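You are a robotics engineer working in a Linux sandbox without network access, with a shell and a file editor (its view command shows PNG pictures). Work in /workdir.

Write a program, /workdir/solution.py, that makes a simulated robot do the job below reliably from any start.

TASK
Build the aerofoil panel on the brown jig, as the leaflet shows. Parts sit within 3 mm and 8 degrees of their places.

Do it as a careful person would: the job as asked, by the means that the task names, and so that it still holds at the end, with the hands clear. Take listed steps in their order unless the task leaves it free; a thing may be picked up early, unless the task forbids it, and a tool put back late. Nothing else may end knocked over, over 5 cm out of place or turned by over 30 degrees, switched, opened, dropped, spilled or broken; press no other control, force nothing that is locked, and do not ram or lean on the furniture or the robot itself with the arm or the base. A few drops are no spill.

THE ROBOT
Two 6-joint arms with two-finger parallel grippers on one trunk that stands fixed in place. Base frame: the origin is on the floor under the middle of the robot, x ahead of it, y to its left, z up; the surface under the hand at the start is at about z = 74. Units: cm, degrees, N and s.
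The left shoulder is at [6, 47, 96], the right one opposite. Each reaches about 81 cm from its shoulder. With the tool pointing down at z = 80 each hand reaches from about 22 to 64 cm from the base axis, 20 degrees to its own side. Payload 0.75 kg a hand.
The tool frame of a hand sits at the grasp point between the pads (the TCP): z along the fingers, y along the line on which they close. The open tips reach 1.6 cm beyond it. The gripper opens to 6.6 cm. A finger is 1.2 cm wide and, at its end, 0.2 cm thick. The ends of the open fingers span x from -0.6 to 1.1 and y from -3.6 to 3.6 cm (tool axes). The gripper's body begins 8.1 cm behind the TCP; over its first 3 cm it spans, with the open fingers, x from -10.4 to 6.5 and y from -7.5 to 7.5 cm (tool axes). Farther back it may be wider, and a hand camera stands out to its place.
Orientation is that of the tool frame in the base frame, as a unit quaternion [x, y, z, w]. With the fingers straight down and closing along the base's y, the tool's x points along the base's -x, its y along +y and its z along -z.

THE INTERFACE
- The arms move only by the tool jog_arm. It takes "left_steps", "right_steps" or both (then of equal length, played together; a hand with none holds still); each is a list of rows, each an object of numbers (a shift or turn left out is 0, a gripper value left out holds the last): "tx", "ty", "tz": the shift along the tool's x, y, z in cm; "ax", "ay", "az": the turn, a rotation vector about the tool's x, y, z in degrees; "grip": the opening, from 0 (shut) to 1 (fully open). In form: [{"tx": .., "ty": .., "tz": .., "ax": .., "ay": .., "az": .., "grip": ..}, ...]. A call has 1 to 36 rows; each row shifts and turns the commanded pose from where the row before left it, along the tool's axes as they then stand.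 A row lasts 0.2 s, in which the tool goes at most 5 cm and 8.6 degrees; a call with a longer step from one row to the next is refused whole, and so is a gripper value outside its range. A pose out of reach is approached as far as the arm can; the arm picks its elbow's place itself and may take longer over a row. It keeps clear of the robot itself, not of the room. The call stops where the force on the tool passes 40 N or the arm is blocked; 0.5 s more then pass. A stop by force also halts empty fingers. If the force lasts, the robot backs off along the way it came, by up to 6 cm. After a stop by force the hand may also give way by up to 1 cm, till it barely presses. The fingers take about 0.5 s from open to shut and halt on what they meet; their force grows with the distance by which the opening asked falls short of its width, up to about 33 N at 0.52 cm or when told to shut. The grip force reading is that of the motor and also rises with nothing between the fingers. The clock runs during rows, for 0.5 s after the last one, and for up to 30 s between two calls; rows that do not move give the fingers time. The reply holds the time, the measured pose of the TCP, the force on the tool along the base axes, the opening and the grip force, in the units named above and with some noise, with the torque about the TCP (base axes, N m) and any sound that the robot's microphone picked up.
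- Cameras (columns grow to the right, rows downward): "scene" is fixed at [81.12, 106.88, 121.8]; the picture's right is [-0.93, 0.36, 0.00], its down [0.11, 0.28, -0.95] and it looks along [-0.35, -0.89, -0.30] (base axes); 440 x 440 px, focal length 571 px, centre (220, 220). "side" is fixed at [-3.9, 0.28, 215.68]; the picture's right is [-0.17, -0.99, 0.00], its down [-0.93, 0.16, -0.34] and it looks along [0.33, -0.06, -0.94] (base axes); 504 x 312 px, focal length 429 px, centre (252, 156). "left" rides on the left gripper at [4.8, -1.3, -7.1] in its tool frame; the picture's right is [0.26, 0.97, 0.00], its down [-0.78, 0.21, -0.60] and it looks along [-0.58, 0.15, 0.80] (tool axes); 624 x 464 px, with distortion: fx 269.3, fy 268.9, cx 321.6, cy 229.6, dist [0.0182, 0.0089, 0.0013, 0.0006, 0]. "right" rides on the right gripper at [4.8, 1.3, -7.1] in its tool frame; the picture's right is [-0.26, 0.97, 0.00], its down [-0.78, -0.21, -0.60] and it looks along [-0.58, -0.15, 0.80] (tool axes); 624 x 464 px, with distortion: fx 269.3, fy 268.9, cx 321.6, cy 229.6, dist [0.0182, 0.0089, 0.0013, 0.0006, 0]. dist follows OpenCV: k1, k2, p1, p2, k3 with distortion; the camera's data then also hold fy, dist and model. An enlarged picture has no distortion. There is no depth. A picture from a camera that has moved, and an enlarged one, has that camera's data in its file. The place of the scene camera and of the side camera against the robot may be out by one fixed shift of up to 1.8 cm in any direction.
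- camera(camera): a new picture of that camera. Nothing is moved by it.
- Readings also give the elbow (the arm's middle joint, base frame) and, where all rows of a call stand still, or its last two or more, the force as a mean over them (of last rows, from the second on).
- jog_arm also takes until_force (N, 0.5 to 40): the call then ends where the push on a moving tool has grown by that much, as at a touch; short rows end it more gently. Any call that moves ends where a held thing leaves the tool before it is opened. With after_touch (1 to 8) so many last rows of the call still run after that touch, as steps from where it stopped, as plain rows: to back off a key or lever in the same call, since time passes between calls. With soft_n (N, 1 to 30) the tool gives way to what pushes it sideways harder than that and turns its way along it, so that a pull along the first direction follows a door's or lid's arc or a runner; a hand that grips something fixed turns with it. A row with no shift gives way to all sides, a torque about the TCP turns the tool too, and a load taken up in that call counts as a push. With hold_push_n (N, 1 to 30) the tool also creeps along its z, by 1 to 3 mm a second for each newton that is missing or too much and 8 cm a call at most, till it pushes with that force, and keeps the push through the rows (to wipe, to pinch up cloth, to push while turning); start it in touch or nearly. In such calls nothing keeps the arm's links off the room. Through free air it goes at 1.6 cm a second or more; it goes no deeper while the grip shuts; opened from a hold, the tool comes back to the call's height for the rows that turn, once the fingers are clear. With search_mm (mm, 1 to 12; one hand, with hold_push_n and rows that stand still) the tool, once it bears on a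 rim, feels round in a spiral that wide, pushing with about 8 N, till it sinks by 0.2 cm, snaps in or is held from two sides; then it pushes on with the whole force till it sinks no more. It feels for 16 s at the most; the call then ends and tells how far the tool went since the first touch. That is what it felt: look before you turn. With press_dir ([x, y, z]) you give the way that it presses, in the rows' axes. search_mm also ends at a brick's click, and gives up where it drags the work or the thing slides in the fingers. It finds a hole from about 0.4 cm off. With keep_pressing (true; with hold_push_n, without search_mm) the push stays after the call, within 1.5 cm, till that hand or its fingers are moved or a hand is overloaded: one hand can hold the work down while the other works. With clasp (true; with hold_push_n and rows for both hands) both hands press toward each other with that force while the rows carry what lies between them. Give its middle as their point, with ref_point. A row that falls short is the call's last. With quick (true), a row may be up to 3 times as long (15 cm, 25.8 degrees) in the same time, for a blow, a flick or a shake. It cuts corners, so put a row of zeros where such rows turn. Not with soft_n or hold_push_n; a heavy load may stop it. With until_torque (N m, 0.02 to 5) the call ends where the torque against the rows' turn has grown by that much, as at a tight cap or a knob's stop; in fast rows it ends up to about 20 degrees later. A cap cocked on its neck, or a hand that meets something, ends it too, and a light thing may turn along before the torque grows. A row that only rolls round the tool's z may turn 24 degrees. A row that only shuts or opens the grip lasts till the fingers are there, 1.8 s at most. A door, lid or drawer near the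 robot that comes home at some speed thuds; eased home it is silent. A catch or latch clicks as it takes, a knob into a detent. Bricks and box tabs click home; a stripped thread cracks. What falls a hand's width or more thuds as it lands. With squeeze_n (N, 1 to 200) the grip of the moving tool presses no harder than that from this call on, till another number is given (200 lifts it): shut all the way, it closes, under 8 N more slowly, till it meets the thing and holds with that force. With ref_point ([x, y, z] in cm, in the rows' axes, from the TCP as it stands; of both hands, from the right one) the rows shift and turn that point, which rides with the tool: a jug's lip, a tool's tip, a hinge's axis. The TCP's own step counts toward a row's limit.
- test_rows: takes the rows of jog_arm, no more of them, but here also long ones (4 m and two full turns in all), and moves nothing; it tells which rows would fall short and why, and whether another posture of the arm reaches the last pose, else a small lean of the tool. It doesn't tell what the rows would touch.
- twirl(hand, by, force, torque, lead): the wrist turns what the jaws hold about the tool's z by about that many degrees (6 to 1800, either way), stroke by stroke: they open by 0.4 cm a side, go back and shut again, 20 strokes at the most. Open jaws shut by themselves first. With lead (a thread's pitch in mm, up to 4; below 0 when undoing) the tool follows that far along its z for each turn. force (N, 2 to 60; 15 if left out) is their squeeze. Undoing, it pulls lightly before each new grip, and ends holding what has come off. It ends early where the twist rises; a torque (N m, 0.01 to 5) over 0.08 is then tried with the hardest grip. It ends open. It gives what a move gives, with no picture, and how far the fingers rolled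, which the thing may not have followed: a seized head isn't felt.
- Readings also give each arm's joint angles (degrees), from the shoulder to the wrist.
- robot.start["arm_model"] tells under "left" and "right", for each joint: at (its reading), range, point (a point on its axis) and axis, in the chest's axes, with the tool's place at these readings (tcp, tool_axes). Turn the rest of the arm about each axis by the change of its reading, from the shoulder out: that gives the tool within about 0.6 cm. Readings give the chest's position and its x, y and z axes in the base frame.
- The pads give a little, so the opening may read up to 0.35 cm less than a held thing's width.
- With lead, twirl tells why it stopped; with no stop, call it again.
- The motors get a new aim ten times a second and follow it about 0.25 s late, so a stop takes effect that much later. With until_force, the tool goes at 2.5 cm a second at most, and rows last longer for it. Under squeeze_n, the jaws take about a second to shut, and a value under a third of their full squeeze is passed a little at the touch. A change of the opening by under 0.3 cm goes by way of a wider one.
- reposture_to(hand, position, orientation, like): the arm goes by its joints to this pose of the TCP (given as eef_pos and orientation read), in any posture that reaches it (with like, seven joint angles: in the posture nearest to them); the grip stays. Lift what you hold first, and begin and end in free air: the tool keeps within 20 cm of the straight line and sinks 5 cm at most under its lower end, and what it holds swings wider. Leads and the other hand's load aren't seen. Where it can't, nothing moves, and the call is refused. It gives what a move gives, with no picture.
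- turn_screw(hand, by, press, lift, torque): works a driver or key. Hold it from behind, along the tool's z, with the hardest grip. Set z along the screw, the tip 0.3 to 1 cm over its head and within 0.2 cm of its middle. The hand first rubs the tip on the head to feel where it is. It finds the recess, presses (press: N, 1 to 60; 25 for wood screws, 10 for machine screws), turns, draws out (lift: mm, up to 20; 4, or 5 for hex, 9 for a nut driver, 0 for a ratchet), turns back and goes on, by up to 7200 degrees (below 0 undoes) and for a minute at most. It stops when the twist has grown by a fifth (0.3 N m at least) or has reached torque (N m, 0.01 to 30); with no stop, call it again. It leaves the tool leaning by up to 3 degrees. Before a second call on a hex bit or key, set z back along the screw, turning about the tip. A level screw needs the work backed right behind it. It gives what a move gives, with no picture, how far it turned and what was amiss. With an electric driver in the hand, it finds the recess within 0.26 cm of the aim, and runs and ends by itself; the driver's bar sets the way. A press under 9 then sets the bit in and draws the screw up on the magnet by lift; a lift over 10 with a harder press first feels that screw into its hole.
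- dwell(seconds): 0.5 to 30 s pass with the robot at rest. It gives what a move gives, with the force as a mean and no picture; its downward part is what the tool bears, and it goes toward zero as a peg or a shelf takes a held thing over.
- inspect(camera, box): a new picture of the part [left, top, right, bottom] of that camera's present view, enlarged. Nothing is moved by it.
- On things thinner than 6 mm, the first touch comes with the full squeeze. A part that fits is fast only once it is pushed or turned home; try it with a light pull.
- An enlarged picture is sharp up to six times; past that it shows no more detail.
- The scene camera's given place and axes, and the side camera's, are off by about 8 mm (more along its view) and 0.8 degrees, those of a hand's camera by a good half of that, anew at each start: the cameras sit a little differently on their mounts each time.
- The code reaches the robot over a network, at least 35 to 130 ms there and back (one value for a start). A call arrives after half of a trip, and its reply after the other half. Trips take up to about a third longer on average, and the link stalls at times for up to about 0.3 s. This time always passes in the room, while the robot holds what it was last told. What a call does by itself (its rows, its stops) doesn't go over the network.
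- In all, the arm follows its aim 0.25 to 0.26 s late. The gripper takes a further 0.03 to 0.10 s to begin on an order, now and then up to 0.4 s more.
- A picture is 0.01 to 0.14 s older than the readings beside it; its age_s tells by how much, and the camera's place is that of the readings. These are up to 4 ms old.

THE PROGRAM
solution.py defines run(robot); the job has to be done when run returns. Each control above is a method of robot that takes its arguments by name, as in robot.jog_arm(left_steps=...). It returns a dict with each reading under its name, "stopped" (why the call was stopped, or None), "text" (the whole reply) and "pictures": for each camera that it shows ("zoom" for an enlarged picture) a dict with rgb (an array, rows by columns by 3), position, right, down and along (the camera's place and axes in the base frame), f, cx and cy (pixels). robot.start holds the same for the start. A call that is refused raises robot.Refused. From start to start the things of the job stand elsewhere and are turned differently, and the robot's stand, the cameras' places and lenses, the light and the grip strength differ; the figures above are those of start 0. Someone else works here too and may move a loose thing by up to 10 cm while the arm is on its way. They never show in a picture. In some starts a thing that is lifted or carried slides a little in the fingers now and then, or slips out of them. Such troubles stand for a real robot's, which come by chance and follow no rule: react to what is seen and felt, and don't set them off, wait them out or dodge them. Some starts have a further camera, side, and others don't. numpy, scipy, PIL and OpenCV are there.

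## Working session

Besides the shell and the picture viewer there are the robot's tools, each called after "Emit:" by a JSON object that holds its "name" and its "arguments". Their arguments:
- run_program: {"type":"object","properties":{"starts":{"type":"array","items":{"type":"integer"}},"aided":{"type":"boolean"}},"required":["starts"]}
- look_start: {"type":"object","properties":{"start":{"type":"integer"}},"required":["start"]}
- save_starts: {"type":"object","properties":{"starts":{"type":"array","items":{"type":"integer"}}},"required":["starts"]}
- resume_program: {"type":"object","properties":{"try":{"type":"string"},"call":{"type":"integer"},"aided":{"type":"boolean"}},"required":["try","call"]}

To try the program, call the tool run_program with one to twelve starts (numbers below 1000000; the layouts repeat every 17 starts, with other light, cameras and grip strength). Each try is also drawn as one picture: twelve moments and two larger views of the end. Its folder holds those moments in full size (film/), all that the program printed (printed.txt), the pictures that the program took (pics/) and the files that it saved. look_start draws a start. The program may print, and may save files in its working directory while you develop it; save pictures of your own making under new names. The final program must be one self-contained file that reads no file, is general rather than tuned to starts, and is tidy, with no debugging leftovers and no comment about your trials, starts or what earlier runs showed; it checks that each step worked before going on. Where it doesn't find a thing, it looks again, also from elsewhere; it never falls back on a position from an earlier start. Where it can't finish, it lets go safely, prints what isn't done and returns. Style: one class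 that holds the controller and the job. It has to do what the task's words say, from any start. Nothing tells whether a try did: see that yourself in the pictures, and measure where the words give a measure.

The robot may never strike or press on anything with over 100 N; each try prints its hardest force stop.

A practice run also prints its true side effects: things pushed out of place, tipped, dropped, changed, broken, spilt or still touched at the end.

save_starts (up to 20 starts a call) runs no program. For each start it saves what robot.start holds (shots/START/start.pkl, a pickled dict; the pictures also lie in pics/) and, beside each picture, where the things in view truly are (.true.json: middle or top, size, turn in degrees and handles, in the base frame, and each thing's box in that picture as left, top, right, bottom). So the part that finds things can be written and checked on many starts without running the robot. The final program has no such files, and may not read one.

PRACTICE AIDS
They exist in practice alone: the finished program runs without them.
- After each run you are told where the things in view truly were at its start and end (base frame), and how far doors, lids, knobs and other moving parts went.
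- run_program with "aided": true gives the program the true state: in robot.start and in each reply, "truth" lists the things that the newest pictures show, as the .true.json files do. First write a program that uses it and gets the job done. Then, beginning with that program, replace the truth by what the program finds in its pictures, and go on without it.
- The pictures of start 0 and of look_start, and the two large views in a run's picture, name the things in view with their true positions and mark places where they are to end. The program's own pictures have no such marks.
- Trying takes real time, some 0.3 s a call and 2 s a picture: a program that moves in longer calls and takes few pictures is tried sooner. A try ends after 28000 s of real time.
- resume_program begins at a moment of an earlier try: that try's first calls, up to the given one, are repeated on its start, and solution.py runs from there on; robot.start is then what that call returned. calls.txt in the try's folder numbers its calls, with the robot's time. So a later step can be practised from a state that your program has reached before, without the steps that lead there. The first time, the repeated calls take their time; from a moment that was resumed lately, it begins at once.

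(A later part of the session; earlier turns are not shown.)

Emit:
{"name": "run_program", "arguments": {"starts": [626,627,628,629,630,632,633,634,635,636,637,638]}}

```text
start 626: the program ran to its end; ended at 1307 s after 857 calls; force stops 0; side effects: none; picture: runs/063_start626/film.png
truly, at the start (base frame, cm): plywood rib middle [53.0, 29.1, 76.3], turned -90.0 degrees; plywood rib middle [53.0, 26.5, 76.3], turned -90.0 degrees; end rib middle [53.0, 23.9, 76.3], turned -90.0 degrees; plywood rib middle [53.0, 21.3, 76.3], turned -90.0 degrees; plywood rib middle [53.0, 18.7, 76.3], turned -90.0 degrees; plywood rib middle [53.0, 16.1, 76.3], turned -90.0 degrees; end rib middle [53.0, 13.5, 76.3], turned -90.0 degrees; plywood rib middle [53.0, 10.9, 76.3], turned -90.0 degrees; spruce spar middle [34.1, -13.0, 75.6], turned -90.0 degrees; spruce spar middle [40.1, -13.0, 75.6], turned -90.0 degrees; carbon tube middle [37.2, -13.0, 75.6], turned -90.0 degrees; foam nose block middle [48.4, -61.4, 75.3], turned 30.0 degrees; foam nose block middle [57.7, -40.3, 75.3], turned 21.0 degrees; foam nose block middle [40.4, -59.4, 75.3], turned -64.0 degrees; foam nose block middle [61.4, -58.2, 75.3], turned -170.0 degrees; foam nose block middle [54.4, -48.5, 75.3], turned 146.0 degrees
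truly, at the end (base frame, cm): plywood rib middle [54.5, -15.3, 76.5], turned -90.0 degrees; plywood rib middle [54.5, -10.7, 76.5], turned -90.0 degrees; end rib middle [54.5, 3.2, 76.5], turned -90.0 degrees; plywood rib middle [54.5, -6.1, 76.5], turned -90.0 degrees; plywood rib middle [54.5, -1.5, 76.5], turned -90.0 degrees; plywood rib middle [54.5, -19.9, 76.5], turned -90.0 degrees; end rib middle [54.5, -29.2, 76.5], turned -90.0 degrees; plywood rib middle [54.5, -24.5, 76.5], turned -90.0 degrees; spruce spar middle [51.0, -12.9, 76.2], turned 90.0 degrees; spruce spar middle [51.1, -12.8, 78.0], turned 90.0 degrees; carbon tube middle [57.2, -12.8, 77.1], turned 90.0 degrees; foam nose block middle [48.3, -3.7, 77.1], turned -90.0 degrees; foam nose block middle [48.2, -22.2, 77.1], turned -90.0 degrees; foam nose block middle [48.3, 0.8, 77.1], turned -90.0 degrees; foam nose block middle [48.3, -17.6, 77.1], turned -90.0 degrees; foam nose block middle [48.3, -8.3, 77.1], turned -90.0 degrees
jig [54.5 -12.9]  s:57 PS L PS L PS L 14:62 cpu 141 The panel is built.

start 627: the program ran to its end; ended at 1448 s after 941 calls; force stops 0; side effects: none; picture: runs/063_start627/film.png
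truly, at the start (base frame, cm): plywood rib middle [58.0, 34.1, 76.3], turned -90.0 degrees; plywood rib middle [58.0, 31.5, 76.3], turned -90.0 degrees; end rib middle [58.0, 28.9, 76.3], turned -90.0 degrees; plywood rib middle [58.0, 26.3, 76.3], turned -90.0 degrees; plywood rib middle [58.0, 23.7, 76.3], turned -90.0 degrees; plywood rib middle [58.0, 21.1, 76.3], turned -90.0 degrees; end rib middle [58.0, 18.5, 76.3], turned -90.0 degrees; plywood rib middle [58.0, 15.9, 76.3], turned -90.0 degrees; spruce spar middle [39.1, -8.0, 75.6], turned -90.0 degrees; spruce spar middle [45.1, -8.0, 75.6], turned -90.0 degrees; carbon tube middle [42.2, -8.0, 75.6], turned -90.0 degrees; foam nose block middle [49.1, -43.1, 75.3], turned 100.0 degrees; foam nose block middle [70.0, -31.6, 75.3], turned 56.0 degrees; foam nose block middle [71.2, -50.7, 75.3], turned -61.0 degrees; foam nose block middle [53.0, -34.1, 75.3], turned -147.0 degrees; foam nose block middle [40.2, -34.8, 75.3], turned 8.0 degrees
truly, at the end (base frame, cm): plywood rib middle [59.5, -19.5, 76.5], turned -90.0 degrees; plywood rib middle [59.5, -14.9, 76.5], turned -90.0 degrees; end rib middle [59.5, -24.2, 76.5], turned -90.0 degrees; plywood rib middle [59.5, -10.3, 76.5], turned -90.0 degrees; plywood rib middle [59.5, -5.7, 76.5], turned -90.0 degrees; plywood rib middle [59.5, -1.1, 76.5], turned -90.0 degrees; end rib middle [59.5, 8.2, 76.5], turned -90.0 degrees; plywood rib middle [59.5, 3.5, 76.5], turned -90.0 degrees; spruce spar middle [56.0, -7.9, 76.2], turned -90.0 degrees; spruce spar middle [56.1, -7.9, 78.0], turned -90.0 degrees; carbon tube middle [62.2, -8.0, 77.1], turned -90.0 degrees; foam nose block middle [53.3, -21.8, 77.1], turned -90.0 degrees; foam nose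 block middle [53.3, 5.9, 77.1], turned -90.0 degrees; foam nose block middle [53.3, -3.3, 77.1], turned -90.0 degrees; foam nose block middle [53.3, -12.7, 77.1], turned -90.0 degrees; foam nose block middle [53.3, -17.2, 77.1], turned -90.0 degrees
jig [59.6 -7.8]  s:61 P L PS L P L 14:69 cpu 159 The panel is built.

start 628: the program ran to its end; ended at 1340 s after 902 calls; force stops 0; side effects: none; picture: runs/063_start628/film.png
truly, at the start (base frame, cm): plywood rib middle [48.0, 29.1, 76.3], turned -90.0 degrees; plywood rib middle [48.0, 26.5, 76.3], turned -90.0 degrees; end rib middle [48.0, 23.9, 76.3], turned -90.0 degrees; plywood rib middle [48.0, 21.3, 76.3], turned -90.0 degrees; plywood rib middle [48.0, 18.7, 76.3], turned -90.0 degrees; plywood rib middle [48.0, 16.1, 76.3], turned -90.0 degrees; end rib middle [48.0, 13.5, 76.3], turned -90.0 degrees; plywood rib middle [48.0, 10.9, 76.3], turned -90.0 degrees; spruce spar middle [26.9, -12.5, 74.4], turned -91.0 degrees; spruce spar middle [35.1, -13.0, 75.6], turned -90.0 degrees; carbon tube middle [32.2, -13.0, 75.6], turned -90.0 degrees; foam nose block middle [57.6, -52.2, 75.3], turned -102.0 degrees; foam nose block middle [37.1, -42.0, 75.3], turned 103.0 degrees; foam nose block middle [28.5, -46.0, 75.3], turned -74.0 degrees; foam nose block middle [62.5, -43.1, 75.3], turned -137.0 degrees; foam nose block middle [53.4, -62.4, 75.3], turned -35.0 degrees
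truly, at the end (base frame, cm): plywood rib middle [49.5, -15.3, 76.5], turned -90.0 degrees; plywood rib middle [49.5, -10.7, 76.5], turned -90.0 degrees; end rib middle [49.5, 3.2, 76.5], turned -90.0 degrees; plywood rib middle [49.5, -1.5, 76.5], turned -90.0 degrees; plywood rib middle [49.5, -6.1, 76.5], turned -90.0 degrees; plywood rib middle [49.5, -19.9, 76.5], turned -90.0 degrees; end rib middle [49.5, -29.2, 76.5], turned -90.0 degrees; plywood rib middle [49.5, -24.5, 76.5], turned -90.0 degrees; spruce spar middle [46.1, -12.8, 78.0], turned -90.0 degrees; spruce spar middle [46.0, -12.9, 76.2], turned 90.0 degrees; carbon tube middle [52.3, -12.9, 77.1], turned -90.0 degrees; foam nose block middle [43.3, -17.7, 77.1], turned -90.0 degrees; foam nose block middle [43.3, -22.3, 77.1], turned -90.0 degrees; foam nose block middle [43.3, -3.8, 77.1], turned -90.0 degrees; foam nose block middle [43.2, -26.8, 77.1], turned -90.0 degrees; foam nose block middle [43.4, 0.8, 77.1], turned -90.0 degrees
jig [49.6 -12.5]  s:57 L P L P L 14:62!! L PS L L cpu 168 The panel is built.

start 629: the program ran to its end; ended at 1253 s after 811 calls; force stops 0; side effects: none; picture: runs/063_start629/film.png
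truly, at the start (base frame, cm): plywood rib middle [48.0, 34.1, 76.3], turned -90.0 degrees; plywood rib middle [48.0, 31.5, 76.3], turned -90.0 degrees; end rib middle [48.0, 28.9, 76.3], turned -90.0 degrees; plywood rib middle [48.0, 26.3, 76.3], turned -90.0 degrees; plywood rib middle [48.0, 23.7, 76.3], turned -90.0 degrees; plywood rib middle [48.0, 21.1, 76.3], turned -90.0 degrees; end rib middle [48.0, 18.5, 76.3], turned -90.0 degrees; plywood rib middle [48.0, 15.9, 76.3], turned -90.0 degrees; spruce spar middle [26.0, -8.5, 74.4], turned -88.0 degrees; spruce spar middle [35.1, -8.0, 75.6], turned -90.0 degrees; carbon tube middle [32.2, -8.0, 75.6], turned -90.0 degrees; foam nose block middle [58.3, -56.5, 75.3], turned -106.0 degrees; foam nose block middle [71.0, -41.5, 75.3], turned 154.0 degrees; foam nose block middle [33.3, -57.7, 75.3], turned 122.0 degrees; foam nose block middle [57.2, -36.3, 75.3], turned 99.0 degrees; foam nose block middle [42.7, -57.1, 75.3], turned 92.0 degrees
truly, at the end (base frame, cm): plywood rib middle [49.5, -14.9, 76.5], turned -90.0 degrees; plywood rib middle [49.5, -10.3, 76.5], turned -90.0 degrees; end rib middle [49.5, 8.2, 76.5], turned -90.0 degrees; plywood rib middle [49.5, 3.5, 76.5], turned -90.0 degrees; plywood rib middle [49.5, -1.1, 76.5], turned -90.0 degrees; plywood rib middle [49.5, -5.7, 76.5], turned -90.0 degrees; end rib middle [49.5, -24.2, 76.5], turned -90.0 degrees; plywood rib middle [49.5, -19.5, 76.5], turned -90.0 degrees; spruce spar middle [46.0, -8.0, 76.2], turned 90.0 degrees; spruce spar middle [46.1, -8.0, 78.0], turned -90.0 degrees; carbon tube middle [52.2, -8.0, 77.1], turned 90.0 degrees; foam nose block middle [43.2, 5.8, 77.1], turned -90.0 degrees; foam nose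 block middle [43.3, 1.2, 77.1], turned -90.0 degrees; foam nose block middle [43.3, -3.3, 77.1], turned -90.0 degrees; foam nose block middle [43.3, -21.8, 77.1], turned -90.0 degrees; foam nose block middle [43.2, -12.7, 77.1], turned -90.0 degrees
jig [49.8 -7.9]  s:57 9:39!! P L cpu 143 The panel is built.

start 630: the program ran to its end; ended at 1280 s after 850 calls; force stops 0; side effects: none; picture: runs/063_start630/film.png
truly, at the start (base frame, cm): plywood rib middle [48.0, 34.1, 76.3], turned -90.0 degrees; plywood rib middle [48.0, 31.5, 76.3], turned -90.0 degrees; end rib middle [48.0, 28.9, 76.3], turned -90.0 degrees; plywood rib middle [48.0, 26.3, 76.3], turned -90.0 degrees; plywood rib middle [48.0, 23.7, 76.3], turned -90.0 degrees; plywood rib middle [48.0, 21.1, 76.3], turned -90.0 degrees; end rib middle [48.0, 18.5, 76.3], turned -90.0 degrees; plywood rib middle [48.0, 15.9, 76.3], turned -90.0 degrees; spruce spar middle [26.6, -11.5, 74.4], turned -90.0 degrees; spruce spar middle [37.1, -3.7, 75.1], turned -93.0 degrees; carbon tube middle [32.2, -8.0, 75.6], turned -90.0 degrees; foam nose block middle [59.4, -41.7, 75.3], turned 14.0 degrees; foam nose block middle [51.4, -33.9, 75.3], turned 23.0 degrees; foam nose block middle [50.3, -50.4, 75.3], turned -97.0 degrees; foam nose block middle [33.4, -30.3, 75.3], turned 157.0 degrees; foam nose block middle [49.2, -43.1, 75.3], turned -142.0 degrees
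truly, at the end (base frame, cm): plywood rib middle [49.5, -14.9, 76.5], turned -90.0 degrees; plywood rib middle [49.5, -10.3, 76.5], turned -90.0 degrees; end rib middle [49.5, 8.2, 76.5], turned -90.0 degrees; plywood rib middle [49.5, 3.5, 76.5], turned -90.0 degrees; plywood rib middle [49.5, -1.1, 76.5], turned -90.0 degrees; plywood rib middle [49.5, -5.7, 76.5], turned -90.0 degrees; end rib middle [49.5, -24.2, 76.5], turned -90.0 degrees; plywood rib middle [49.5, -19.5, 76.5], turned -90.0 degrees; spruce spar middle [46.1, -7.9, 78.0], turned 90.0 degrees; spruce spar middle [46.0, -7.9, 76.2], turned -90.0 degrees; carbon tube middle [52.3, -8.0, 77.1], turned 90.0 degrees; foam nose block middle [43.3, -12.6, 77.1], turned -90.0 degrees; foam nose block middle [43.3, -21.8, 77.1], turned -90.0 degrees; foam nose block middle [43.2, -3.3, 77.1], turned -90.0 degrees; foam nose block middle [43.2, -17.2, 77.1], turned -90.0 degrees; foam nose block middle [43.2, 5.9, 77.1], turned -90.0 degrees
jig [48.9 -8.0]  s:57 PS L PS L PS L 13:47! P L L cpu 159 The panel is built.

start 632: the program ran to its end; ended at 1370 s after 891 calls; force stops 0; side effects: none; picture: runs/063_start632/film.png
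truly, at the start (base frame, cm): plywood rib middle [53.0, 34.1, 76.3], turned -90.0 degrees; plywood rib middle [53.0, 31.5, 76.3], turned -90.0 degrees; end rib middle [53.0, 28.9, 76.3], turned -90.0 degrees; plywood rib middle [53.0, 26.3, 76.3], turned -90.0 degrees; plywood rib middle [53.0, 23.7, 76.3], turned -90.0 degrees; plywood rib middle [53.0, 21.1, 76.3], turned -90.0 degrees; end rib middle [53.0, 18.5, 76.3], turned -90.0 degrees; plywood rib middle [53.0, 15.9, 76.3], turned -90.0 degrees; spruce spar middle [34.1, -8.0, 75.6], turned -90.0 degrees; spruce spar middle [40.1, -8.0, 75.6], turned -90.0 degrees; carbon tube middle [37.2, -8.0, 75.6], turned -90.0 degrees; foam nose block middle [37.8, -54.2, 75.3], turned -110.0 degrees; foam nose block middle [65.4, -48.1, 75.3], turned 8.0 degrees; foam nose block middle [71.2, -41.3, 75.3], turned 74.0 degrees; foam nose block middle [38.9, -32.4, 75.3], turned -36.0 degrees; foam nose block middle [50.8, -31.0, 75.3], turned 15.0 degrees
truly, at the end (base frame, cm): plywood rib middle [54.5, -14.9, 76.5], turned -90.0 degrees; plywood rib middle [54.5, -10.3, 76.5], turned -90.0 degrees; end rib middle [54.5, 8.2, 76.5], turned -90.0 degrees; plywood rib middle [54.5, -5.6, 76.5], turned -90.0 degrees; plywood rib middle [54.5, -1.0, 76.5], turned -90.0 degrees; plywood rib middle [54.5, 3.6, 76.5], turned -90.0 degrees; end rib middle [54.5, -24.2, 76.5], turned -90.0 degrees; plywood rib middle [54.5, -19.5, 76.5], turned -90.0 degrees; spruce spar middle [51.0, -7.9, 76.2], turned 90.0 degrees; spruce spar middle [51.1, -7.9, 78.0], turned 90.0 degrees; carbon tube middle [57.2, -7.9, 77.2], turned -90.0 degrees; foam nose block middle [48.1, -3.3, 77.1], turned -90.0 degrees; foam nose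 block middle [48.2, 5.9, 77.1], turned -90.0 degrees; foam nose block middle [48.3, 1.3, 77.1], turned -90.0 degrees; foam nose block middle [48.2, -12.7, 77.1], turned -90.0 degrees; foam nose block middle [48.2, -21.8, 77.1], turned -90.0 degrees
jig [54.5 -7.9]  s:57 P L 15:50!! P L cpu 146 The panel is built.

start 633: the program ran to its end; ended at 1303 s after 854 calls; force stops 0; side effects: none; picture: runs/063_start633/film.png
truly, at the start (base frame, cm): plywood rib middle [48.0, 29.1, 76.3], turned -90.0 degrees; plywood rib middle [48.0, 26.5, 76.3], turned -90.0 degrees; end rib middle [48.0, 23.9, 76.3], turned -90.0 degrees; plywood rib middle [48.0, 21.3, 76.3], turned -90.0 degrees; plywood rib middle [48.0, 18.7, 76.3], turned -90.0 degrees; plywood rib middle [48.0, 16.1, 76.3], turned -90.0 degrees; end rib middle [48.0, 13.5, 76.3], turned -90.0 degrees; plywood rib middle [48.0, 10.9, 76.3], turned -90.0 degrees; spruce spar middle [26.6, -12.8, 74.4], turned -90.0 degrees; spruce spar middle [35.1, -13.0, 75.6], turned -90.0 degrees; carbon tube middle [32.2, -13.0, 75.6], turned -90.0 degrees; foam nose block middle [38.3, -37.6, 75.3], turned -64.0 degrees; foam nose block middle [47.6, -39.5, 75.3], turned -142.0 degrees; foam nose block middle [53.9, -49.3, 75.3], turned -145.0 degrees; foam nose block middle [61.5, -35.7, 75.3], turned 69.0 degrees; foam nose block middle [67.4, -49.1, 75.3], turned -56.0 degrees
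truly, at the end (base frame, cm): plywood rib middle [49.5, -10.7, 76.5], turned -90.0 degrees; plywood rib middle [49.5, -15.3, 76.5], turned -90.0 degrees; end rib middle [49.5, 3.2, 76.5], turned -90.0 degrees; plywood rib middle [49.5, -1.5, 76.5], turned -90.0 degrees; plywood rib middle [49.5, -6.1, 76.5], turned -90.0 degrees; plywood rib middle [49.5, -19.9, 76.5], turned -90.0 degrees; end rib middle [49.5, -29.2, 76.5], turned -90.0 degrees; plywood rib middle [49.5, -24.5, 76.5], turned -90.0 degrees; spruce spar middle [46.1, -12.9, 78.0], turned -90.0 degrees; spruce spar middle [46.0, -13.0, 76.2], turned 90.0 degrees; carbon tube middle [52.2, -13.2, 77.1], turned -90.0 degrees; foam nose block middle [43.2, 0.8, 77.1], turned -90.0 degrees; foam nose block middle [43.3, -26.8, 77.1], turned -90.0 degrees; foam nose block middle [43.4, -17.7, 77.1], turned -90.0 degrees; foam nose block middle [43.3, -8.3, 77.1], turned -90.0 degrees; foam nose block middle [43.3, -3.7, 77.1], turned -90.0 degrees
jig [49.5 -12.9]  s:57 P L P L P L L PS L L PS L L cpu 153 The panel is built.

start 634: the program ran to its end; ended at 1285 s after 855 calls; force stops 0; side effects: none; picture: runs/063_start634/film.png
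truly, at the start (base frame, cm): plywood rib middle [48.0, 34.1, 76.3], turned -90.0 degrees; plywood rib middle [48.0, 31.5, 76.3], turned -90.0 degrees; end rib middle [48.0, 28.9, 76.3], turned -90.0 degrees; plywood rib middle [48.0, 26.3, 76.3], turned -90.0 degrees; plywood rib middle [48.0, 23.7, 76.3], turned -90.0 degrees; plywood rib middle [48.0, 21.1, 76.3], turned -90.0 degrees; end rib middle [48.0, 18.5, 76.3], turned -90.0 degrees; plywood rib middle [48.0, 15.9, 76.3], turned -90.0 degrees; spruce spar middle [28.4, -8.0, 75.6], turned -94.0 degrees; spruce spar middle [37.6, -7.7, 74.4], turned -89.0 degrees; carbon tube middle [32.2, -8.0, 75.6], turned -90.0 degrees; foam nose block middle [45.7, -55.2, 75.3], turned 90.0 degrees; foam nose block middle [68.0, -40.3, 75.3], turned -135.0 degrees; foam nose block middle [61.8, -52.9, 75.3], turned 105.0 degrees; foam nose block middle [57.2, -41.8, 75.3], turned 7.0 degrees; foam nose block middle [34.3, -57.7, 75.3], turned -83.0 degrees
truly, at the end (base frame, cm): plywood rib middle [49.5, -14.9, 76.5], turned -90.0 degrees; plywood rib middle [49.5, -10.3, 76.5], turned -90.0 degrees; end rib middle [49.5, 8.2, 76.5], turned -90.0 degrees; plywood rib middle [49.5, 3.5, 76.5], turned -90.0 degrees; plywood rib middle [49.5, -1.1, 76.5], turned -90.0 degrees; plywood rib middle [49.5, -5.7, 76.5], turned -90.0 degrees; end rib middle [49.5, -24.2, 76.5], turned -90.0 degrees; plywood rib middle [49.5, -19.5, 76.5], turned -90.0 degrees; spruce spar middle [46.0, -7.9, 76.2], turned 90.0 degrees; spruce spar middle [46.1, -8.0, 78.0], turned 90.0 degrees; carbon tube middle [52.2, -7.9, 77.1], turned 90.0 degrees; foam nose block middle [43.2, -3.3, 77.1], turned -90.0 degrees; foam nose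 block middle [43.2, 1.3, 77.1], turned -90.0 degrees; foam nose block middle [43.3, -12.6, 77.1], turned -90.0 degrees; foam nose block middle [43.2, -21.8, 77.1], turned -90.0 degrees; foam nose block middle [43.3, 5.8, 77.1], turned -90.0 degrees
jig [49.4 -7.8]  W W s:57 12:83! cpu 151 The panel is built.

start 635: the program ran to its end; ended at 1319 s after 906 calls; force stops 0; side effects: none; picture: runs/063_start635/film.png
truly, at the start (base frame, cm): plywood rib middle [48.0, 34.1, 76.3], turned -90.0 degrees; plywood rib middle [48.0, 31.5, 76.3], turned -90.0 degrees; end rib middle [48.0, 28.9, 76.3], turned -90.0 degrees; plywood rib middle [48.0, 26.3, 76.3], turned -90.0 degrees; plywood rib middle [48.0, 23.7, 76.3], turned -90.0 degrees; plywood rib middle [48.0, 21.1, 76.3], turned -90.0 degrees; end rib middle [48.0, 18.5, 76.3], turned -90.0 degrees; plywood rib middle [48.0, 15.9, 76.3], turned -90.0 degrees; spruce spar middle [29.1, -8.0, 75.6], turned -90.0 degrees; spruce spar middle [37.9, -8.6, 74.4], turned -91.0 degrees; carbon tube middle [32.2, -8.0, 75.6], turned -90.0 degrees; foam nose block middle [33.8, -30.3, 75.3], turned 108.0 degrees; foam nose block middle [48.2, -34.0, 75.3], turned 1.0 degrees; foam nose block middle [40.7, -33.4, 75.3], turned 91.0 degrees; foam nose block middle [41.9, -40.3, 75.3], turned 7.0 degrees; foam nose block middle [58.6, -39.2, 75.3], turned 179.0 degrees
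truly, at the end (base frame, cm): plywood rib middle [49.5, -14.9, 76.5], turned -90.0 degrees; plywood rib middle [49.5, -10.3, 76.5], turned -90.0 degrees; end rib middle [49.5, 8.2, 76.5], turned -90.0 degrees; plywood rib middle [49.5, 3.5, 76.5], turned -90.0 degrees; plywood rib middle [49.5, -1.1, 76.5], turned -90.0 degrees; plywood rib middle [49.5, -5.7, 76.5], turned -90.0 degrees; end rib middle [49.5, -24.2, 76.5], turned -90.0 degrees; plywood rib middle [49.5, -19.5, 76.5], turned -90.0 degrees; spruce spar middle [46.0, -8.0, 76.2], turned 90.0 degrees; spruce spar middle [46.1, -7.9, 78.0], turned -90.0 degrees; carbon tube middle [52.2, -7.9, 77.1], turned 90.0 degrees; foam nose block middle [43.3, 5.9, 77.1], turned -90.0 degrees; foam nose block middle [43.2, -12.7, 77.1], turned -90.0 degrees; foam nose block middle [43.3, 1.3, 77.1], turned -90.0 degrees; foam nose block middle [43.3, -3.3, 77.1], turned -90.0 degrees; foam nose block middle [43.3, -21.8, 77.1], turned -90.0 degrees
jig [49.3 -8.0]  s:57 PS L 10:44!! P L P L PS L PS L L cpu 149 The panel is built.

start 636: the program ran to its end; ended at 1340 s after 858 calls; force stops 0; side effects: none; picture: runs/063_start636/film.png
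truly, at the start (base frame, cm): plywood rib middle [53.0, 29.1, 76.3], turned -90.0 degrees; plywood rib middle [53.0, 26.5, 76.3], turned -90.0 degrees; end rib middle [53.0, 23.9, 76.3], turned -90.0 degrees; plywood rib middle [53.0, 21.3, 76.3], turned -90.0 degrees; plywood rib middle [53.0, 18.7, 76.3], turned -90.0 degrees; plywood rib middle [53.0, 16.1, 76.3], turned -90.0 degrees; end rib middle [53.0, 13.5, 76.3], turned -90.0 degrees; plywood rib middle [53.0, 10.9, 76.3], turned -90.0 degrees; spruce spar middle [34.1, -13.0, 75.6], turned -90.0 degrees; spruce spar middle [40.1, -13.0, 75.6], turned -90.0 degrees; carbon tube middle [37.2, -13.0, 75.6], turned -90.0 degrees; foam nose block middle [32.7, -40.3, 75.3], turned -73.0 degrees; foam nose block middle [43.1, -40.3, 75.3], turned -13.0 degrees; foam nose block middle [56.3, -39.5, 75.3], turned 68.0 degrees; foam nose block middle [45.5, -51.7, 75.3], turned 119.0 degrees; foam nose block middle [42.5, -61.4, 75.3], turned -57.0 degrees
truly, at the end (base frame, cm): plywood rib middle [54.5, -15.3, 76.5], turned -90.0 degrees; plywood rib middle [54.5, -10.7, 76.5], turned -90.0 degrees; end rib middle [54.5, 3.2, 76.5], turned -90.0 degrees; plywood rib middle [54.5, -6.1, 76.5], turned -90.0 degrees; plywood rib middle [54.5, -1.5, 76.5], turned -90.0 degrees; plywood rib middle [54.5, -19.9, 76.5], turned -90.0 degrees; end rib middle [54.5, -29.2, 76.5], turned -90.0 degrees; plywood rib middle [54.5, -24.5, 76.5], turned -90.0 degrees; spruce spar middle [51.0, -12.9, 76.2], turned 90.0 degrees; spruce spar middle [51.1, -13.0, 78.0], turned 90.0 degrees; carbon tube middle [57.2, -12.9, 77.1], turned 90.0 degrees; foam nose block middle [48.3, -3.7, 77.1], turned -90.0 degrees; foam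 nose block middle [48.3, -17.7, 77.1], turned -90.0 degrees; foam nose block middle [48.3, -26.8, 77.1], turned -90.0 degrees; foam nose block middle [48.2, -8.3, 77.1], turned -90.0 degrees; foam nose block middle [48.3, 0.8, 77.1], turned -90.0 degrees
jig [53.7 -13.3]  s:57 10:39!! P L P L L cpu 146 The panel is built.

start 637: the program ran to its end; ended at 1276 s after 832 calls; force stops 0; side effects: none; picture: runs/063_start637/film.png
truly, at the start (base frame, cm): plywood rib middle [53.0, 29.1, 76.3], turned -90.0 degrees; plywood rib middle [53.0, 26.5, 76.3], turned -90.0 degrees; end rib middle [53.0, 23.9, 76.3], turned -90.0 degrees; plywood rib middle [53.0, 21.3, 76.3], turned -90.0 degrees; plywood rib middle [53.0, 18.7, 76.3], turned -90.0 degrees; plywood rib middle [53.0, 16.1, 76.3], turned -90.0 degrees; end rib middle [53.0, 13.5, 76.3], turned -90.0 degrees; plywood rib middle [53.0, 10.9, 76.3], turned -90.0 degrees; spruce spar middle [34.1, -13.0, 75.6], turned -90.0 degrees; spruce spar middle [40.1, -13.0, 75.6], turned -90.0 degrees; carbon tube middle [37.2, -13.0, 75.6], turned -90.0 degrees; foam nose block middle [34.1, -57.5, 75.3], turned 168.0 degrees; foam nose block middle [38.8, -36.0, 75.3], turned -19.0 degrees; foam nose block middle [74.7, -43.2, 75.3], turned 81.0 degrees; foam nose block middle [60.0, -49.8, 75.3], turned 81.0 degrees; foam nose block middle [70.9, -50.5, 75.3], turned -143.0 degrees
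truly, at the end (base frame, cm): plywood rib middle [54.5, -15.3, 76.5], turned -90.0 degrees; plywood rib middle [54.5, -10.7, 76.5], turned -90.0 degrees; end rib middle [54.5, 3.2, 76.5], turned -90.0 degrees; plywood rib middle [54.5, -6.1, 76.5], turned -90.0 degrees; plywood rib middle [54.5, -1.5, 76.5], turned -90.0 degrees; plywood rib middle [54.5, -19.9, 76.5], turned -90.0 degrees; end rib middle [54.5, -29.2, 76.5], turned -90.0 degrees; plywood rib middle [54.5, -24.5, 76.5], turned -90.0 degrees; spruce spar middle [51.0, -12.9, 76.2], turned 90.0 degrees; spruce spar middle [51.1, -12.9, 78.0], turned -90.0 degrees; carbon tube middle [57.2, -12.9, 77.1], turned 90.0 degrees; foam nose block middle [48.3, -26.9, 77.1], turned -90.0 degrees; foam nose block middle [48.3, -22.3, 77.1], turned -90.0 degrees; foam nose block middle [48.3, 0.8, 77.1], turned -90.0 degrees; foam nose block middle [48.3, -8.3, 77.1], turned -90.0 degrees; foam nose block middle [48.3, -3.7, 77.1], turned -90.0 degrees
jig [54.5 -12.4]  s:57 P L 3:62 W cpu 139 The panel is built.

start 638: the program ran to its end; ended at 1269 s after 861 calls; force stops 0; side effects: none; picture: runs/063_start638/film.png
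truly, at the start (base frame, cm): plywood rib middle [48.0, 29.1, 76.3], turned -90.0 degrees; plywood rib middle [48.0, 26.5, 76.3], turned -90.0 degrees; end rib middle [48.0, 23.9, 76.3], turned -90.0 degrees; plywood rib middle [48.0, 21.3, 76.3], turned -90.0 degrees; plywood rib middle [48.0, 18.7, 76.3], turned -90.0 degrees; plywood rib middle [48.0, 16.1, 76.3], turned -90.0 degrees; end rib middle [48.0, 13.5, 76.3], turned -90.0 degrees; plywood rib middle [48.0, 10.9, 76.3], turned -90.0 degrees; spruce spar middle [29.1, -13.0, 75.6], turned -90.0 degrees; spruce spar middle [35.1, -13.0, 75.6], turned -90.0 degrees; carbon tube middle [32.2, -13.0, 75.6], turned -90.0 degrees; foam nose block middle [36.4, -49.6, 75.3], turned -125.0 degrees; foam nose block middle [60.8, -58.5, 75.3], turned -176.0 degrees; foam nose block middle [38.0, -56.5, 75.3], turned 81.0 degrees; foam nose block middle [48.7, -46.0, 75.3], turned -155.0 degrees; foam nose block middle [48.1, -54.4, 75.3], turned 103.0 degrees
truly, at the end (base frame, cm): plywood rib middle [49.5, -15.3, 76.5], turned -90.0 degrees; plywood rib middle [49.5, -10.7, 76.5], turned -90.0 degrees; end rib middle [49.5, 3.2, 76.5], turned -90.0 degrees; plywood rib middle [49.5, -1.5, 76.5], turned -90.0 degrees; plywood rib middle [49.5, -6.1, 76.5], turned -90.0 degrees; plywood rib middle [49.5, -19.9, 76.5], turned -90.0 degrees; end rib middle [49.5, -29.2, 76.5], turned -90.0 degrees; plywood rib middle [49.5, -24.5, 76.5], turned -90.0 degrees; spruce spar middle [46.0, -12.9, 76.2], turned -90.0 degrees; spruce spar middle [46.1, -13.0, 78.0], turned -90.0 degrees; carbon tube middle [52.2, -12.9, 77.1], turned 90.0 degrees; foam nose block middle [43.4, -3.8, 77.1], turned -90.0 degrees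; foam nose block middle [43.2, -22.1, 77.1], turned -90.0 degrees; foam nose block middle [43.2, 0.9, 77.1], turned -90.0 degrees; foam nose block middle [43.2, -8.3, 77.1], turned -90.0 degrees; foam nose block middle [43.2, -26.7, 77.1], turned -90.0 degrees
jig [49.3 -12.6]  W s:57 P L P L 17:71 L L PS L cpu 174 The panel is built.
```

```bash
cd /workdir; sed -n '/=== 15/,$p' runs/063_start632/trace.txt | grep -v "steady\|grip \|misfit" | cut -c1-200 | awk 'NR<=75'; sed -n '/=== 12/,/=== 13/p' runs/063_start634/trace.txt | grep -v "steady\|grip \|misfit" | cut -c1-180; cat dev/fin.py; python dev/fin.py 063
```

```text
 672  === 15 tray 0.0
 672  PICK right tip[.0 .8 .9] z[.0 .3 -.9] cam[-.0 .9 .3]
 675   again 2.06 [.17 .09 .04 -.08 .27 .82]
 685  RECOVER Failed('the fingers did not close on a part')
 685  PICK right tip[.0 .8 .9] z[.0 .3 -.9] cam[-.0 .9 .3]
 687   track r FAILED [.01 .01] [-.03 .00 .00][.0 -.0 .0] @ [6.37 -49.14 -1.90][-.3 .1 160.2]
 687   again 2.06 [.00 .00 .00 .00 .00 .00]
 687  RECOVER Failed('the tray is not where it was')
 687  SEARCH tray 1
 689  note tray 1.86 [-.07 -45.16 -1.83][-.4 .1 147.0] True
 689  PICK right tip[-.0 -.8 1.0] z[-.0 -.5 -.9] cam[-.0 -.9 .5]
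 691   again 2.01 [-.03 .06 -.01 -.03 .10 .02]
 700   track r ok [.86 .66] [-.07 -.01 .08][.0 .1 -.4] @ [-.07 -45.08 3.06][-.2 -.2 -32.7]
 700  INSERT right 
 703   track r ok [.91 .73] [-.05 .01 .05][.0 .1 -.4] @ [-.15 -.00 4.07][-.3 -.8 179.5]
 706   track r ok [.94 .74] [-.05 .01 .05][.0 .2 -.4] @ [-.16 -.03 3.20][.0 -.4 -179.9]
 716   lower [.09 .19 3.16 s0.1] [-.14 -.01 2.54 s-0.0] [-.00 -.03 2.05 s-0.2] [.16 .13 1.92 s0.1] [-.03 .07 1.59 s0.1] [-.15 -.02 .97 s-0.0] [-.12 -.01 .40 s-0.2] [.18 .03 .41 s0.2] [.06 .08 .16 s0.3
 717   track r ok [.90 .74] [-.09 -.01 .08][-.1 .4 -.4] @ [-.15 .05 -.05][-.4 -.9 179.5]
 722   track r ok [.86 .64] [-.05 .10 -.06][.1 .6 -.1] @ [-.25 .10 -.06][.1 .6 -.1]
 722  === 16 servo 0.0
 722  PICK right tip[-.0 .0 1.9] z[.0 .5 -.9] cam[-.0 .9 .5]
 724   again 2.44 [.05 -.01 .02 .07 .12 .21]
 730   track r ok [.74 .67] [.03 .01 -.06][.2 .2 -.0] @ [-1.35 -31.21 3.14][.5 .9 168.8]
 730  INSERT right 
 733   track r ok [.78 .66] [.01 .00 .10][.4 -1.9 -.3] @ [-.28 .12 2.78][-1.7 .2 .1]
 736   track r ok [.78 .68] [.01 .01 .08][.2 -1.8 -.2] @ [-.10 -.04 2.31][.2 -.1 -.2]
 747   lower [.01 .02 1.97 s-0.1] [-.01 .04 1.62 s0.1] [.07 .09 1.46 s0.3] [-.04 .02 .92 s0.2] [-.05 .03 .54 s0.2] [.08 .07 .26 s0.3] [.10 .04 .25 s0.6] [.10 .04 .23 s0.9]
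 748   track r ok [.81 .70] [.01 .02 .07][-.8 -2.5 -.0] @ [-.06 .03 .09][-.1 -.9 -.7]
 753   track r ok [.82 .72] [-.05 .15 -.15][.1 1.6 .1] @ [-.25 .15 -.15][.1 1.6 .1]
 753  === 17 spruce spar 0.0
 753  PICK right tip[-.0 .0 -.2] z[.0 .3 -1.0] cam[-.0 1.0 .3]
 755   track r ok [.99 .90] [.01 -.07 -.07][-.6 -1.5 .0] @ [-14.00 .11 -.27][33.7 .7 -176.8]
 755   again 1.81 [.01 -.07 -.07 -.56 -1.55 .01]
 762   track r ok [.95 .88] [.06 -.03 -.22][-.2 .8 -.0] @ [-14.27 .35 5.08][-32.9 .1 176.0]
 762  INSERT right 
 766   track l ok [.94 .86] [.14 -.01 -.37][-.6 .6 -.1] @ [-3.27 .02 7.13][.1 -.5 .2]
 769   track l ok [.97 .90] [.13 -.00 -.40][-.6 .5 -.1] @ [-3.37 .05 4.32][-.2 .5 -.3]
 772   track l ok [.97 .92] [.14 -.01 -.39][-.5 .6 -.1] @ [-3.19 .05 3.91][.0 .2 -.1]
 783   lower [-.04 .03 1.16 s0.1] [.03 .10 .92 s0.2] [-.03 .05 .41 s0.2] [-.01 .08 .09 s0.2] [-.02 .05 .07 s0.3] [-.02 .05 .07 s0.5] [-.02 .07 .07 s0.7]
 785   track l ok [.96 .90] [.09 -.01 -.35][-.4 .6 -.1] @ [-3.24 .04 2.12][.2 .1 .0]
 791   track l ok [1.00 .89] [-.06 .00 .21][.9 6.0 -.1] @ [-3.27 .00 2.41][.9 6.0 -.1]
 791   PRESS spruce spar
 804   lower [.04 -.03 .91 s-0.1] [.02 -.01 .51 s-0.1] [.04 -.02 .46 s0.4] [.09 -.13 .43 s0.7] [.09 -.13 .45 s1.1]
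 805   RELOOK spruce spar
 811   track r ok [.98 .89] [-.05 .07 .07][.0 -.5 .0] @ [-3.26 .07 2.27][.0 -.5 .0]
 811  === 18 carbon tube 0.0
 811  PICK right tip[-.0 -4.6 -.4] z[.0 .0 -1.0] cam[-.0 1.0 .0]
 814   track r ok [.99 .95] [-.04 -.05 .01][.0 .0 -.0] @ [-17.13 -.03 -.22][.2 .0 .0]
 814   again 1.74 [-.04 -.05 .01 .02 .00 -.00]
 820   track r ok [.98 .95] [-.00 -.01 -.10][-.0 .1 .1] @ [-17.07 .00 4.93][.7 -.4 .1]
 820  INSERT right 
 824   track l ok [1.00 .91] [.07 -.01 -.15][-.0 -.5 .1] @ [2.86 -.18 6.40][-.6 -14.8 -.3]
 827   track l ok [1.00 .92] [.09 -.00 -.20][-.0 -.6 .0] @ [3.06 .13 3.70][-.3 -15.2 .3]
 830   track l ok [.98 .92] [.10 -.00 -.23][-.0 -.6 .1] @ [2.81 .11 2.98][.1 -15.0 .2]
 841   lower [.02 .14 1.57 s0.0] [.04 .05 1.25 s0.1] [-.13 -.29 .43 s-0.3] [-.07 -.11 .11 s-0.2] [.02 .08 .12 s-0.0] [.04 .10 .09 s0.1] [.02 .10 .12 s0.4] [.03 .12 .08 s0.5] [.04 .13 .09 s0.7]
 843   track l ok [.99 .90] [.13 -.01 -.13][-.0 -.4 .1] @ [2.98 .11 1.33][.4 -15.3 .1]
 849   track l ok [.96 .92] [-.02 .08 .01][-.1 -.0 -.0] @ [2.91 .08 1.39][-.1 -.0 -.0]
 849  === 19 pitot block 0.0
 849  PICK right tip[.4 .0 3.0] z[.0 .0 -1.0] cam[1.0 .0 .0]
 852   again 2.10 [-.03 -.05 -.05 -.27 .15 .19]
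 858   track r ok [.92 .80] [.00 .01 .01][.5 -.1 -.4] @ [-19.71 -37.45 3.40][-1.9 .6 155.9]
 858  INSERT right 
 862   track r ok [.89 .79] [.02 .01 -.07][-.1 .1 -.3] @ [-5.81 -.05 4.12][-.6 -.4 .0]
 864   track r ok [.92 .81] [.03 .02 -.12][-.2 .2 -.2] @ [-5.98 -.01 3.35][-.3 -.1 .0]
 875   lower [.07 .05 3.47 s0.3] [.00 .02 3.03 s0.2] [.02 -.24 2.37 s-0.1] [.05 .02 1.84 s-0.1] [-.05 .07 1.55 s-0.1] [.00 -.02 1.20 s-0.0] [.01 .02 .81 s-0.0] [.01 .01 .32 s-0.1] [.01 -.02 .20 s0.2] 
 876   track r ok [.91 .81] [.05 .02 -.18][-.4 .0 -.2] @ [-5.92 .09 .07][.2 -.1 -.0]
 881   track r ok [.84 .73] [-.08 .06 -.00][.8 2.4 .4] @ [-6.08 .06 -.00][.8 2.4 .4]
 881  === 20 check
 890  track r ok [.90 .75] [.01 .03 .02][.8 .4 -.1] @ [.01 -11.47 .02][.8 .4 -.1]
 890  track r ok [.80 .62] [.00 .03 -.01][-.9 .2 -.1] @ [.00 -16.17 -.01][-.9 .2 -.1]
 890  track l ok [.82 .67] [.02 .00 -.02][.0 .2 -.1] @ [.02 11.50 -.02][.0 .2 -.1]
 890  track l ok [.80 .70] [-.03 .02 .02][-.6 .1 -.2] @ [-.03 6.92 .02][-.6 .1 -.2]
 890  track l ok [.82 .68] [.11 .09 -.05][.1 -.4 -.6] @ [.11 2.39 -.05][.1 -.4 -.6]
 890  track l ok [.81 .61] [.07 -.04 -.01][.4 -.1 -.1] @ [.07 16.16 -.01][.4 -.1 -.1]
 890  track r ok [.78 .65] [.02 -.01 -.03][1.7 .3 -.4] @ [.02 -2.31 -.03][1.7 .3 -.4]
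 497  === 12 foam block 4.6
 497  PICK right tip[.0 .0 .6] z[.0 .0 -1.0] cam[-.0 1.0 .0]
 499   again 2.04 [-.07 .03 .11 .05 .17 .10]
 507   track r ok [.75 .68] [-.02 .05 -.02][.4 -2.3 .3] @ [-3.87 -47.07 3.19][.1 -4.2 179.6]
 507  INSERT right 
 510   track r ok [.75 .68] [.11 .05 -.31][.4 -4.3 .2] @ [-5.59 4.61 4.45][-2.0 -.1 -.4]
 512   track r ok [.75 .67] [.10 .05 -.31][.5 -4.3 .2] @ [-5.97 4.53 3.28][-.5 .3 -.6]
 521   lower [.10 .03 2.22 s0.1] [-.16 -.13 1.84 s0.1] [-.00 -.09 1.34 s-0.0] [.23 .23 1.26 s0.2] [.03 .00 1.04 s0.4] [.00 .04 .57 s0.4] [.03 .01 .23 s0.4] [.02 .02 .05 s0.6]
 522   track r ok [.85 .75] [.12 .02 -.82][.2 25.8 .1] @ [-6.03 5.10 1.60][30.1 -.1 .3]
 523   rub 0.3 [-.51 -.00 -.49]
 523   lower 
 524   track r ok [.94 .83] [-.01 .01 -.00][.3 -5.3 -.8] @ [-6.54 5.01 1.01][24.2 1.0 .8]
 525   rub 0.5 [-.06 .03 -.04]
 525   lower 
 526   track r ok [.94 .83] [-.01 .01 -.02][.6 -5.9 -.8] @ [-6.61 5.08 1.00][23.7 1.2 .7]
 528   track r ok [.78 .66] [-.05 .01 -.01][1.1 -4.7 -.7] @ [-6.90 4.93 3.81][24.3 1.7 .7]
 528  RECOVER Failed('the right arm does not get to a pose')
 530  track r ok [.78 .65] [-.05 .01 -.00][1.1 -4.7 -.6] @ [-7.26 4.87 8.76][24.0 1.8 1.3]
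 530  HAND_OVER right tip[.3 .0 1.6] z[-.5 .0 .9] cam[.9 .0 .5]
 532   track r ok [.78 .65] [-.04 .01 -.02][1.1 -4.7 -.7] @ [-6.04 9.12 27.21][71.6 -23.3 20.7]
 534   track l ok [.72 .58] [-.03 -.03 .10][.6 -.8 .4] @ [-6.07 8.97 27.16][72.0 -24.5 20.9]
 543   track l ok [.66 .59] [.04 .04 -.05][.0 -.2 .2] @ [-6.09 9.11 27.50][71.6 -23.6 20.6]
 543  HAND_OVER left tip[.0 .0 .6] z[.0 .0 -1.0] cam[-.0 1.0 .0]
 545   track l ok [.67 .61] [.06 .03 -.06][.0 -.1 .4] @ [-4.84 9.67 25.53][77.4 -47.7 59.0]
 547   track r ok [.90 .84] [.07 .12 -.01][.5 -.7 .5] @ [-4.92 9.65 25.67][76.6 -47.3 58.5]
 557   track r ok [.89 .83] [.08 .01 -.02][.2 -1.0 .2] @ [-5.00 9.74 25.57][76.8 -47.9 58.6]
 557  INSERT right 
 560   track r ok [.77 .72] [.10 .01 -.05][.3 -.9 .0] @ [-5.93 4.75 4.01][.1 -.3 -.1]
 562   track r ok [.75 .70] [.10 .01 -.05][.3 -.9 .0] @ [-5.97 4.70 3.63][-.1 -.1 -.0]
 574   lower [-.00 .04 2.12 s0.1] [.03 -.03 1.63 s0.1] [-.05 .08 1.17 s-0.0] [.17 .05 .94 s0.2] [.01 -.11 .49 s0.1] [-.08 -.09 -.12 s-0.0]
 575   track r ok [.98 .92] [.11 .01 -.05][.3 -.9 .1] @ [-6.15 4.49 .82][-.4 .6 -.2]
 580   track r ok [.91 .87] [.09 .00 -.02][.1 .1 -.2] @ [-6.03 4.60 -.02][.1 .1 -.2]
 580  === 13 foam block 9.2
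"fin.py RUN : montage of the last pictures that show the whole panel (right hand, check view)"
import glob,json,sys,os,numpy as np,cv2
from PIL import Image
ims=[]
for d in sorted(glob.glob(f'/workdir/runs/{sys.argv[1]}_start*'),key=lambda d:int(d.split('start')[1])):
    st=int(d.split('start')[1]);T=[]
    for f in glob.glob(f'/workdir/shots/{st%17}/pics/*.true.json'): T+=[t for t in json.load(open(f))['things'] if 'rib' in t['name']]
    xj=T[0]['centre'][0]+1.5;yj=max(t['centre'][1] for t in T)-42.1
    fs=sorted(glob.glob(d+'/pics/*_right.png')+glob.glob(d+'/pics/*_left.png'),key=lambda f:int(os.path.basename(f).split('_')[0]))
    row=[]
    for side,yy in (('right',-8),('left',8)):
        for f in fs[::-1]:
            if side not in f: continue
            c=json.load(open(f[:-3]+'json'));p=np.array(c['position'])
            if p[2]<92: continue
            X,Y=np.meshgrid(np.arange(5,-10.5,-1/22),np.arange(19,-3.5,-1/22) if yy>0 else np.arange(3.5,-19,-1/22),indexing='ij')
            P=np.stack([X+xj,Y+yj,0*X+77.8],-1)-p;z=P@c['along'];u=c['f']*(P@c['right'])/z+c['cx'];v=c['f']*(P@c['down'])/z+c['cy']
            if ((u>0)&(u<624)&(v>0)&(v<464)).mean()<.8: continue
            im=cv2.remap(np.array(Image.open(f).convert('RGB')),u.astype('f'),v.astype('f'),cv2.INTER_CUBIC)
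            im=(255*(im/255)**.75).astype(np.uint8);cv2.putText(im,f'{st} {os.path.basename(f)[:-4]}',(4,16),0,.55,(255,255,0),2);row.insert(0,im);break
    ims.append(np.hstack(row+[np.zeros_like(row[0])]*(2-len(row))))
while len(ims)%2: ims.append(0*ims[0])
M=np.vstack([np.hstack(ims[k:k+2]) for k in range(0,len(ims),2)]);Image.fromarray(cv2.resize(M,None,fx=.8,fy=.8,interpolation=cv2.INTER_AREA)).save('/workdir/tmp/m.png')
```

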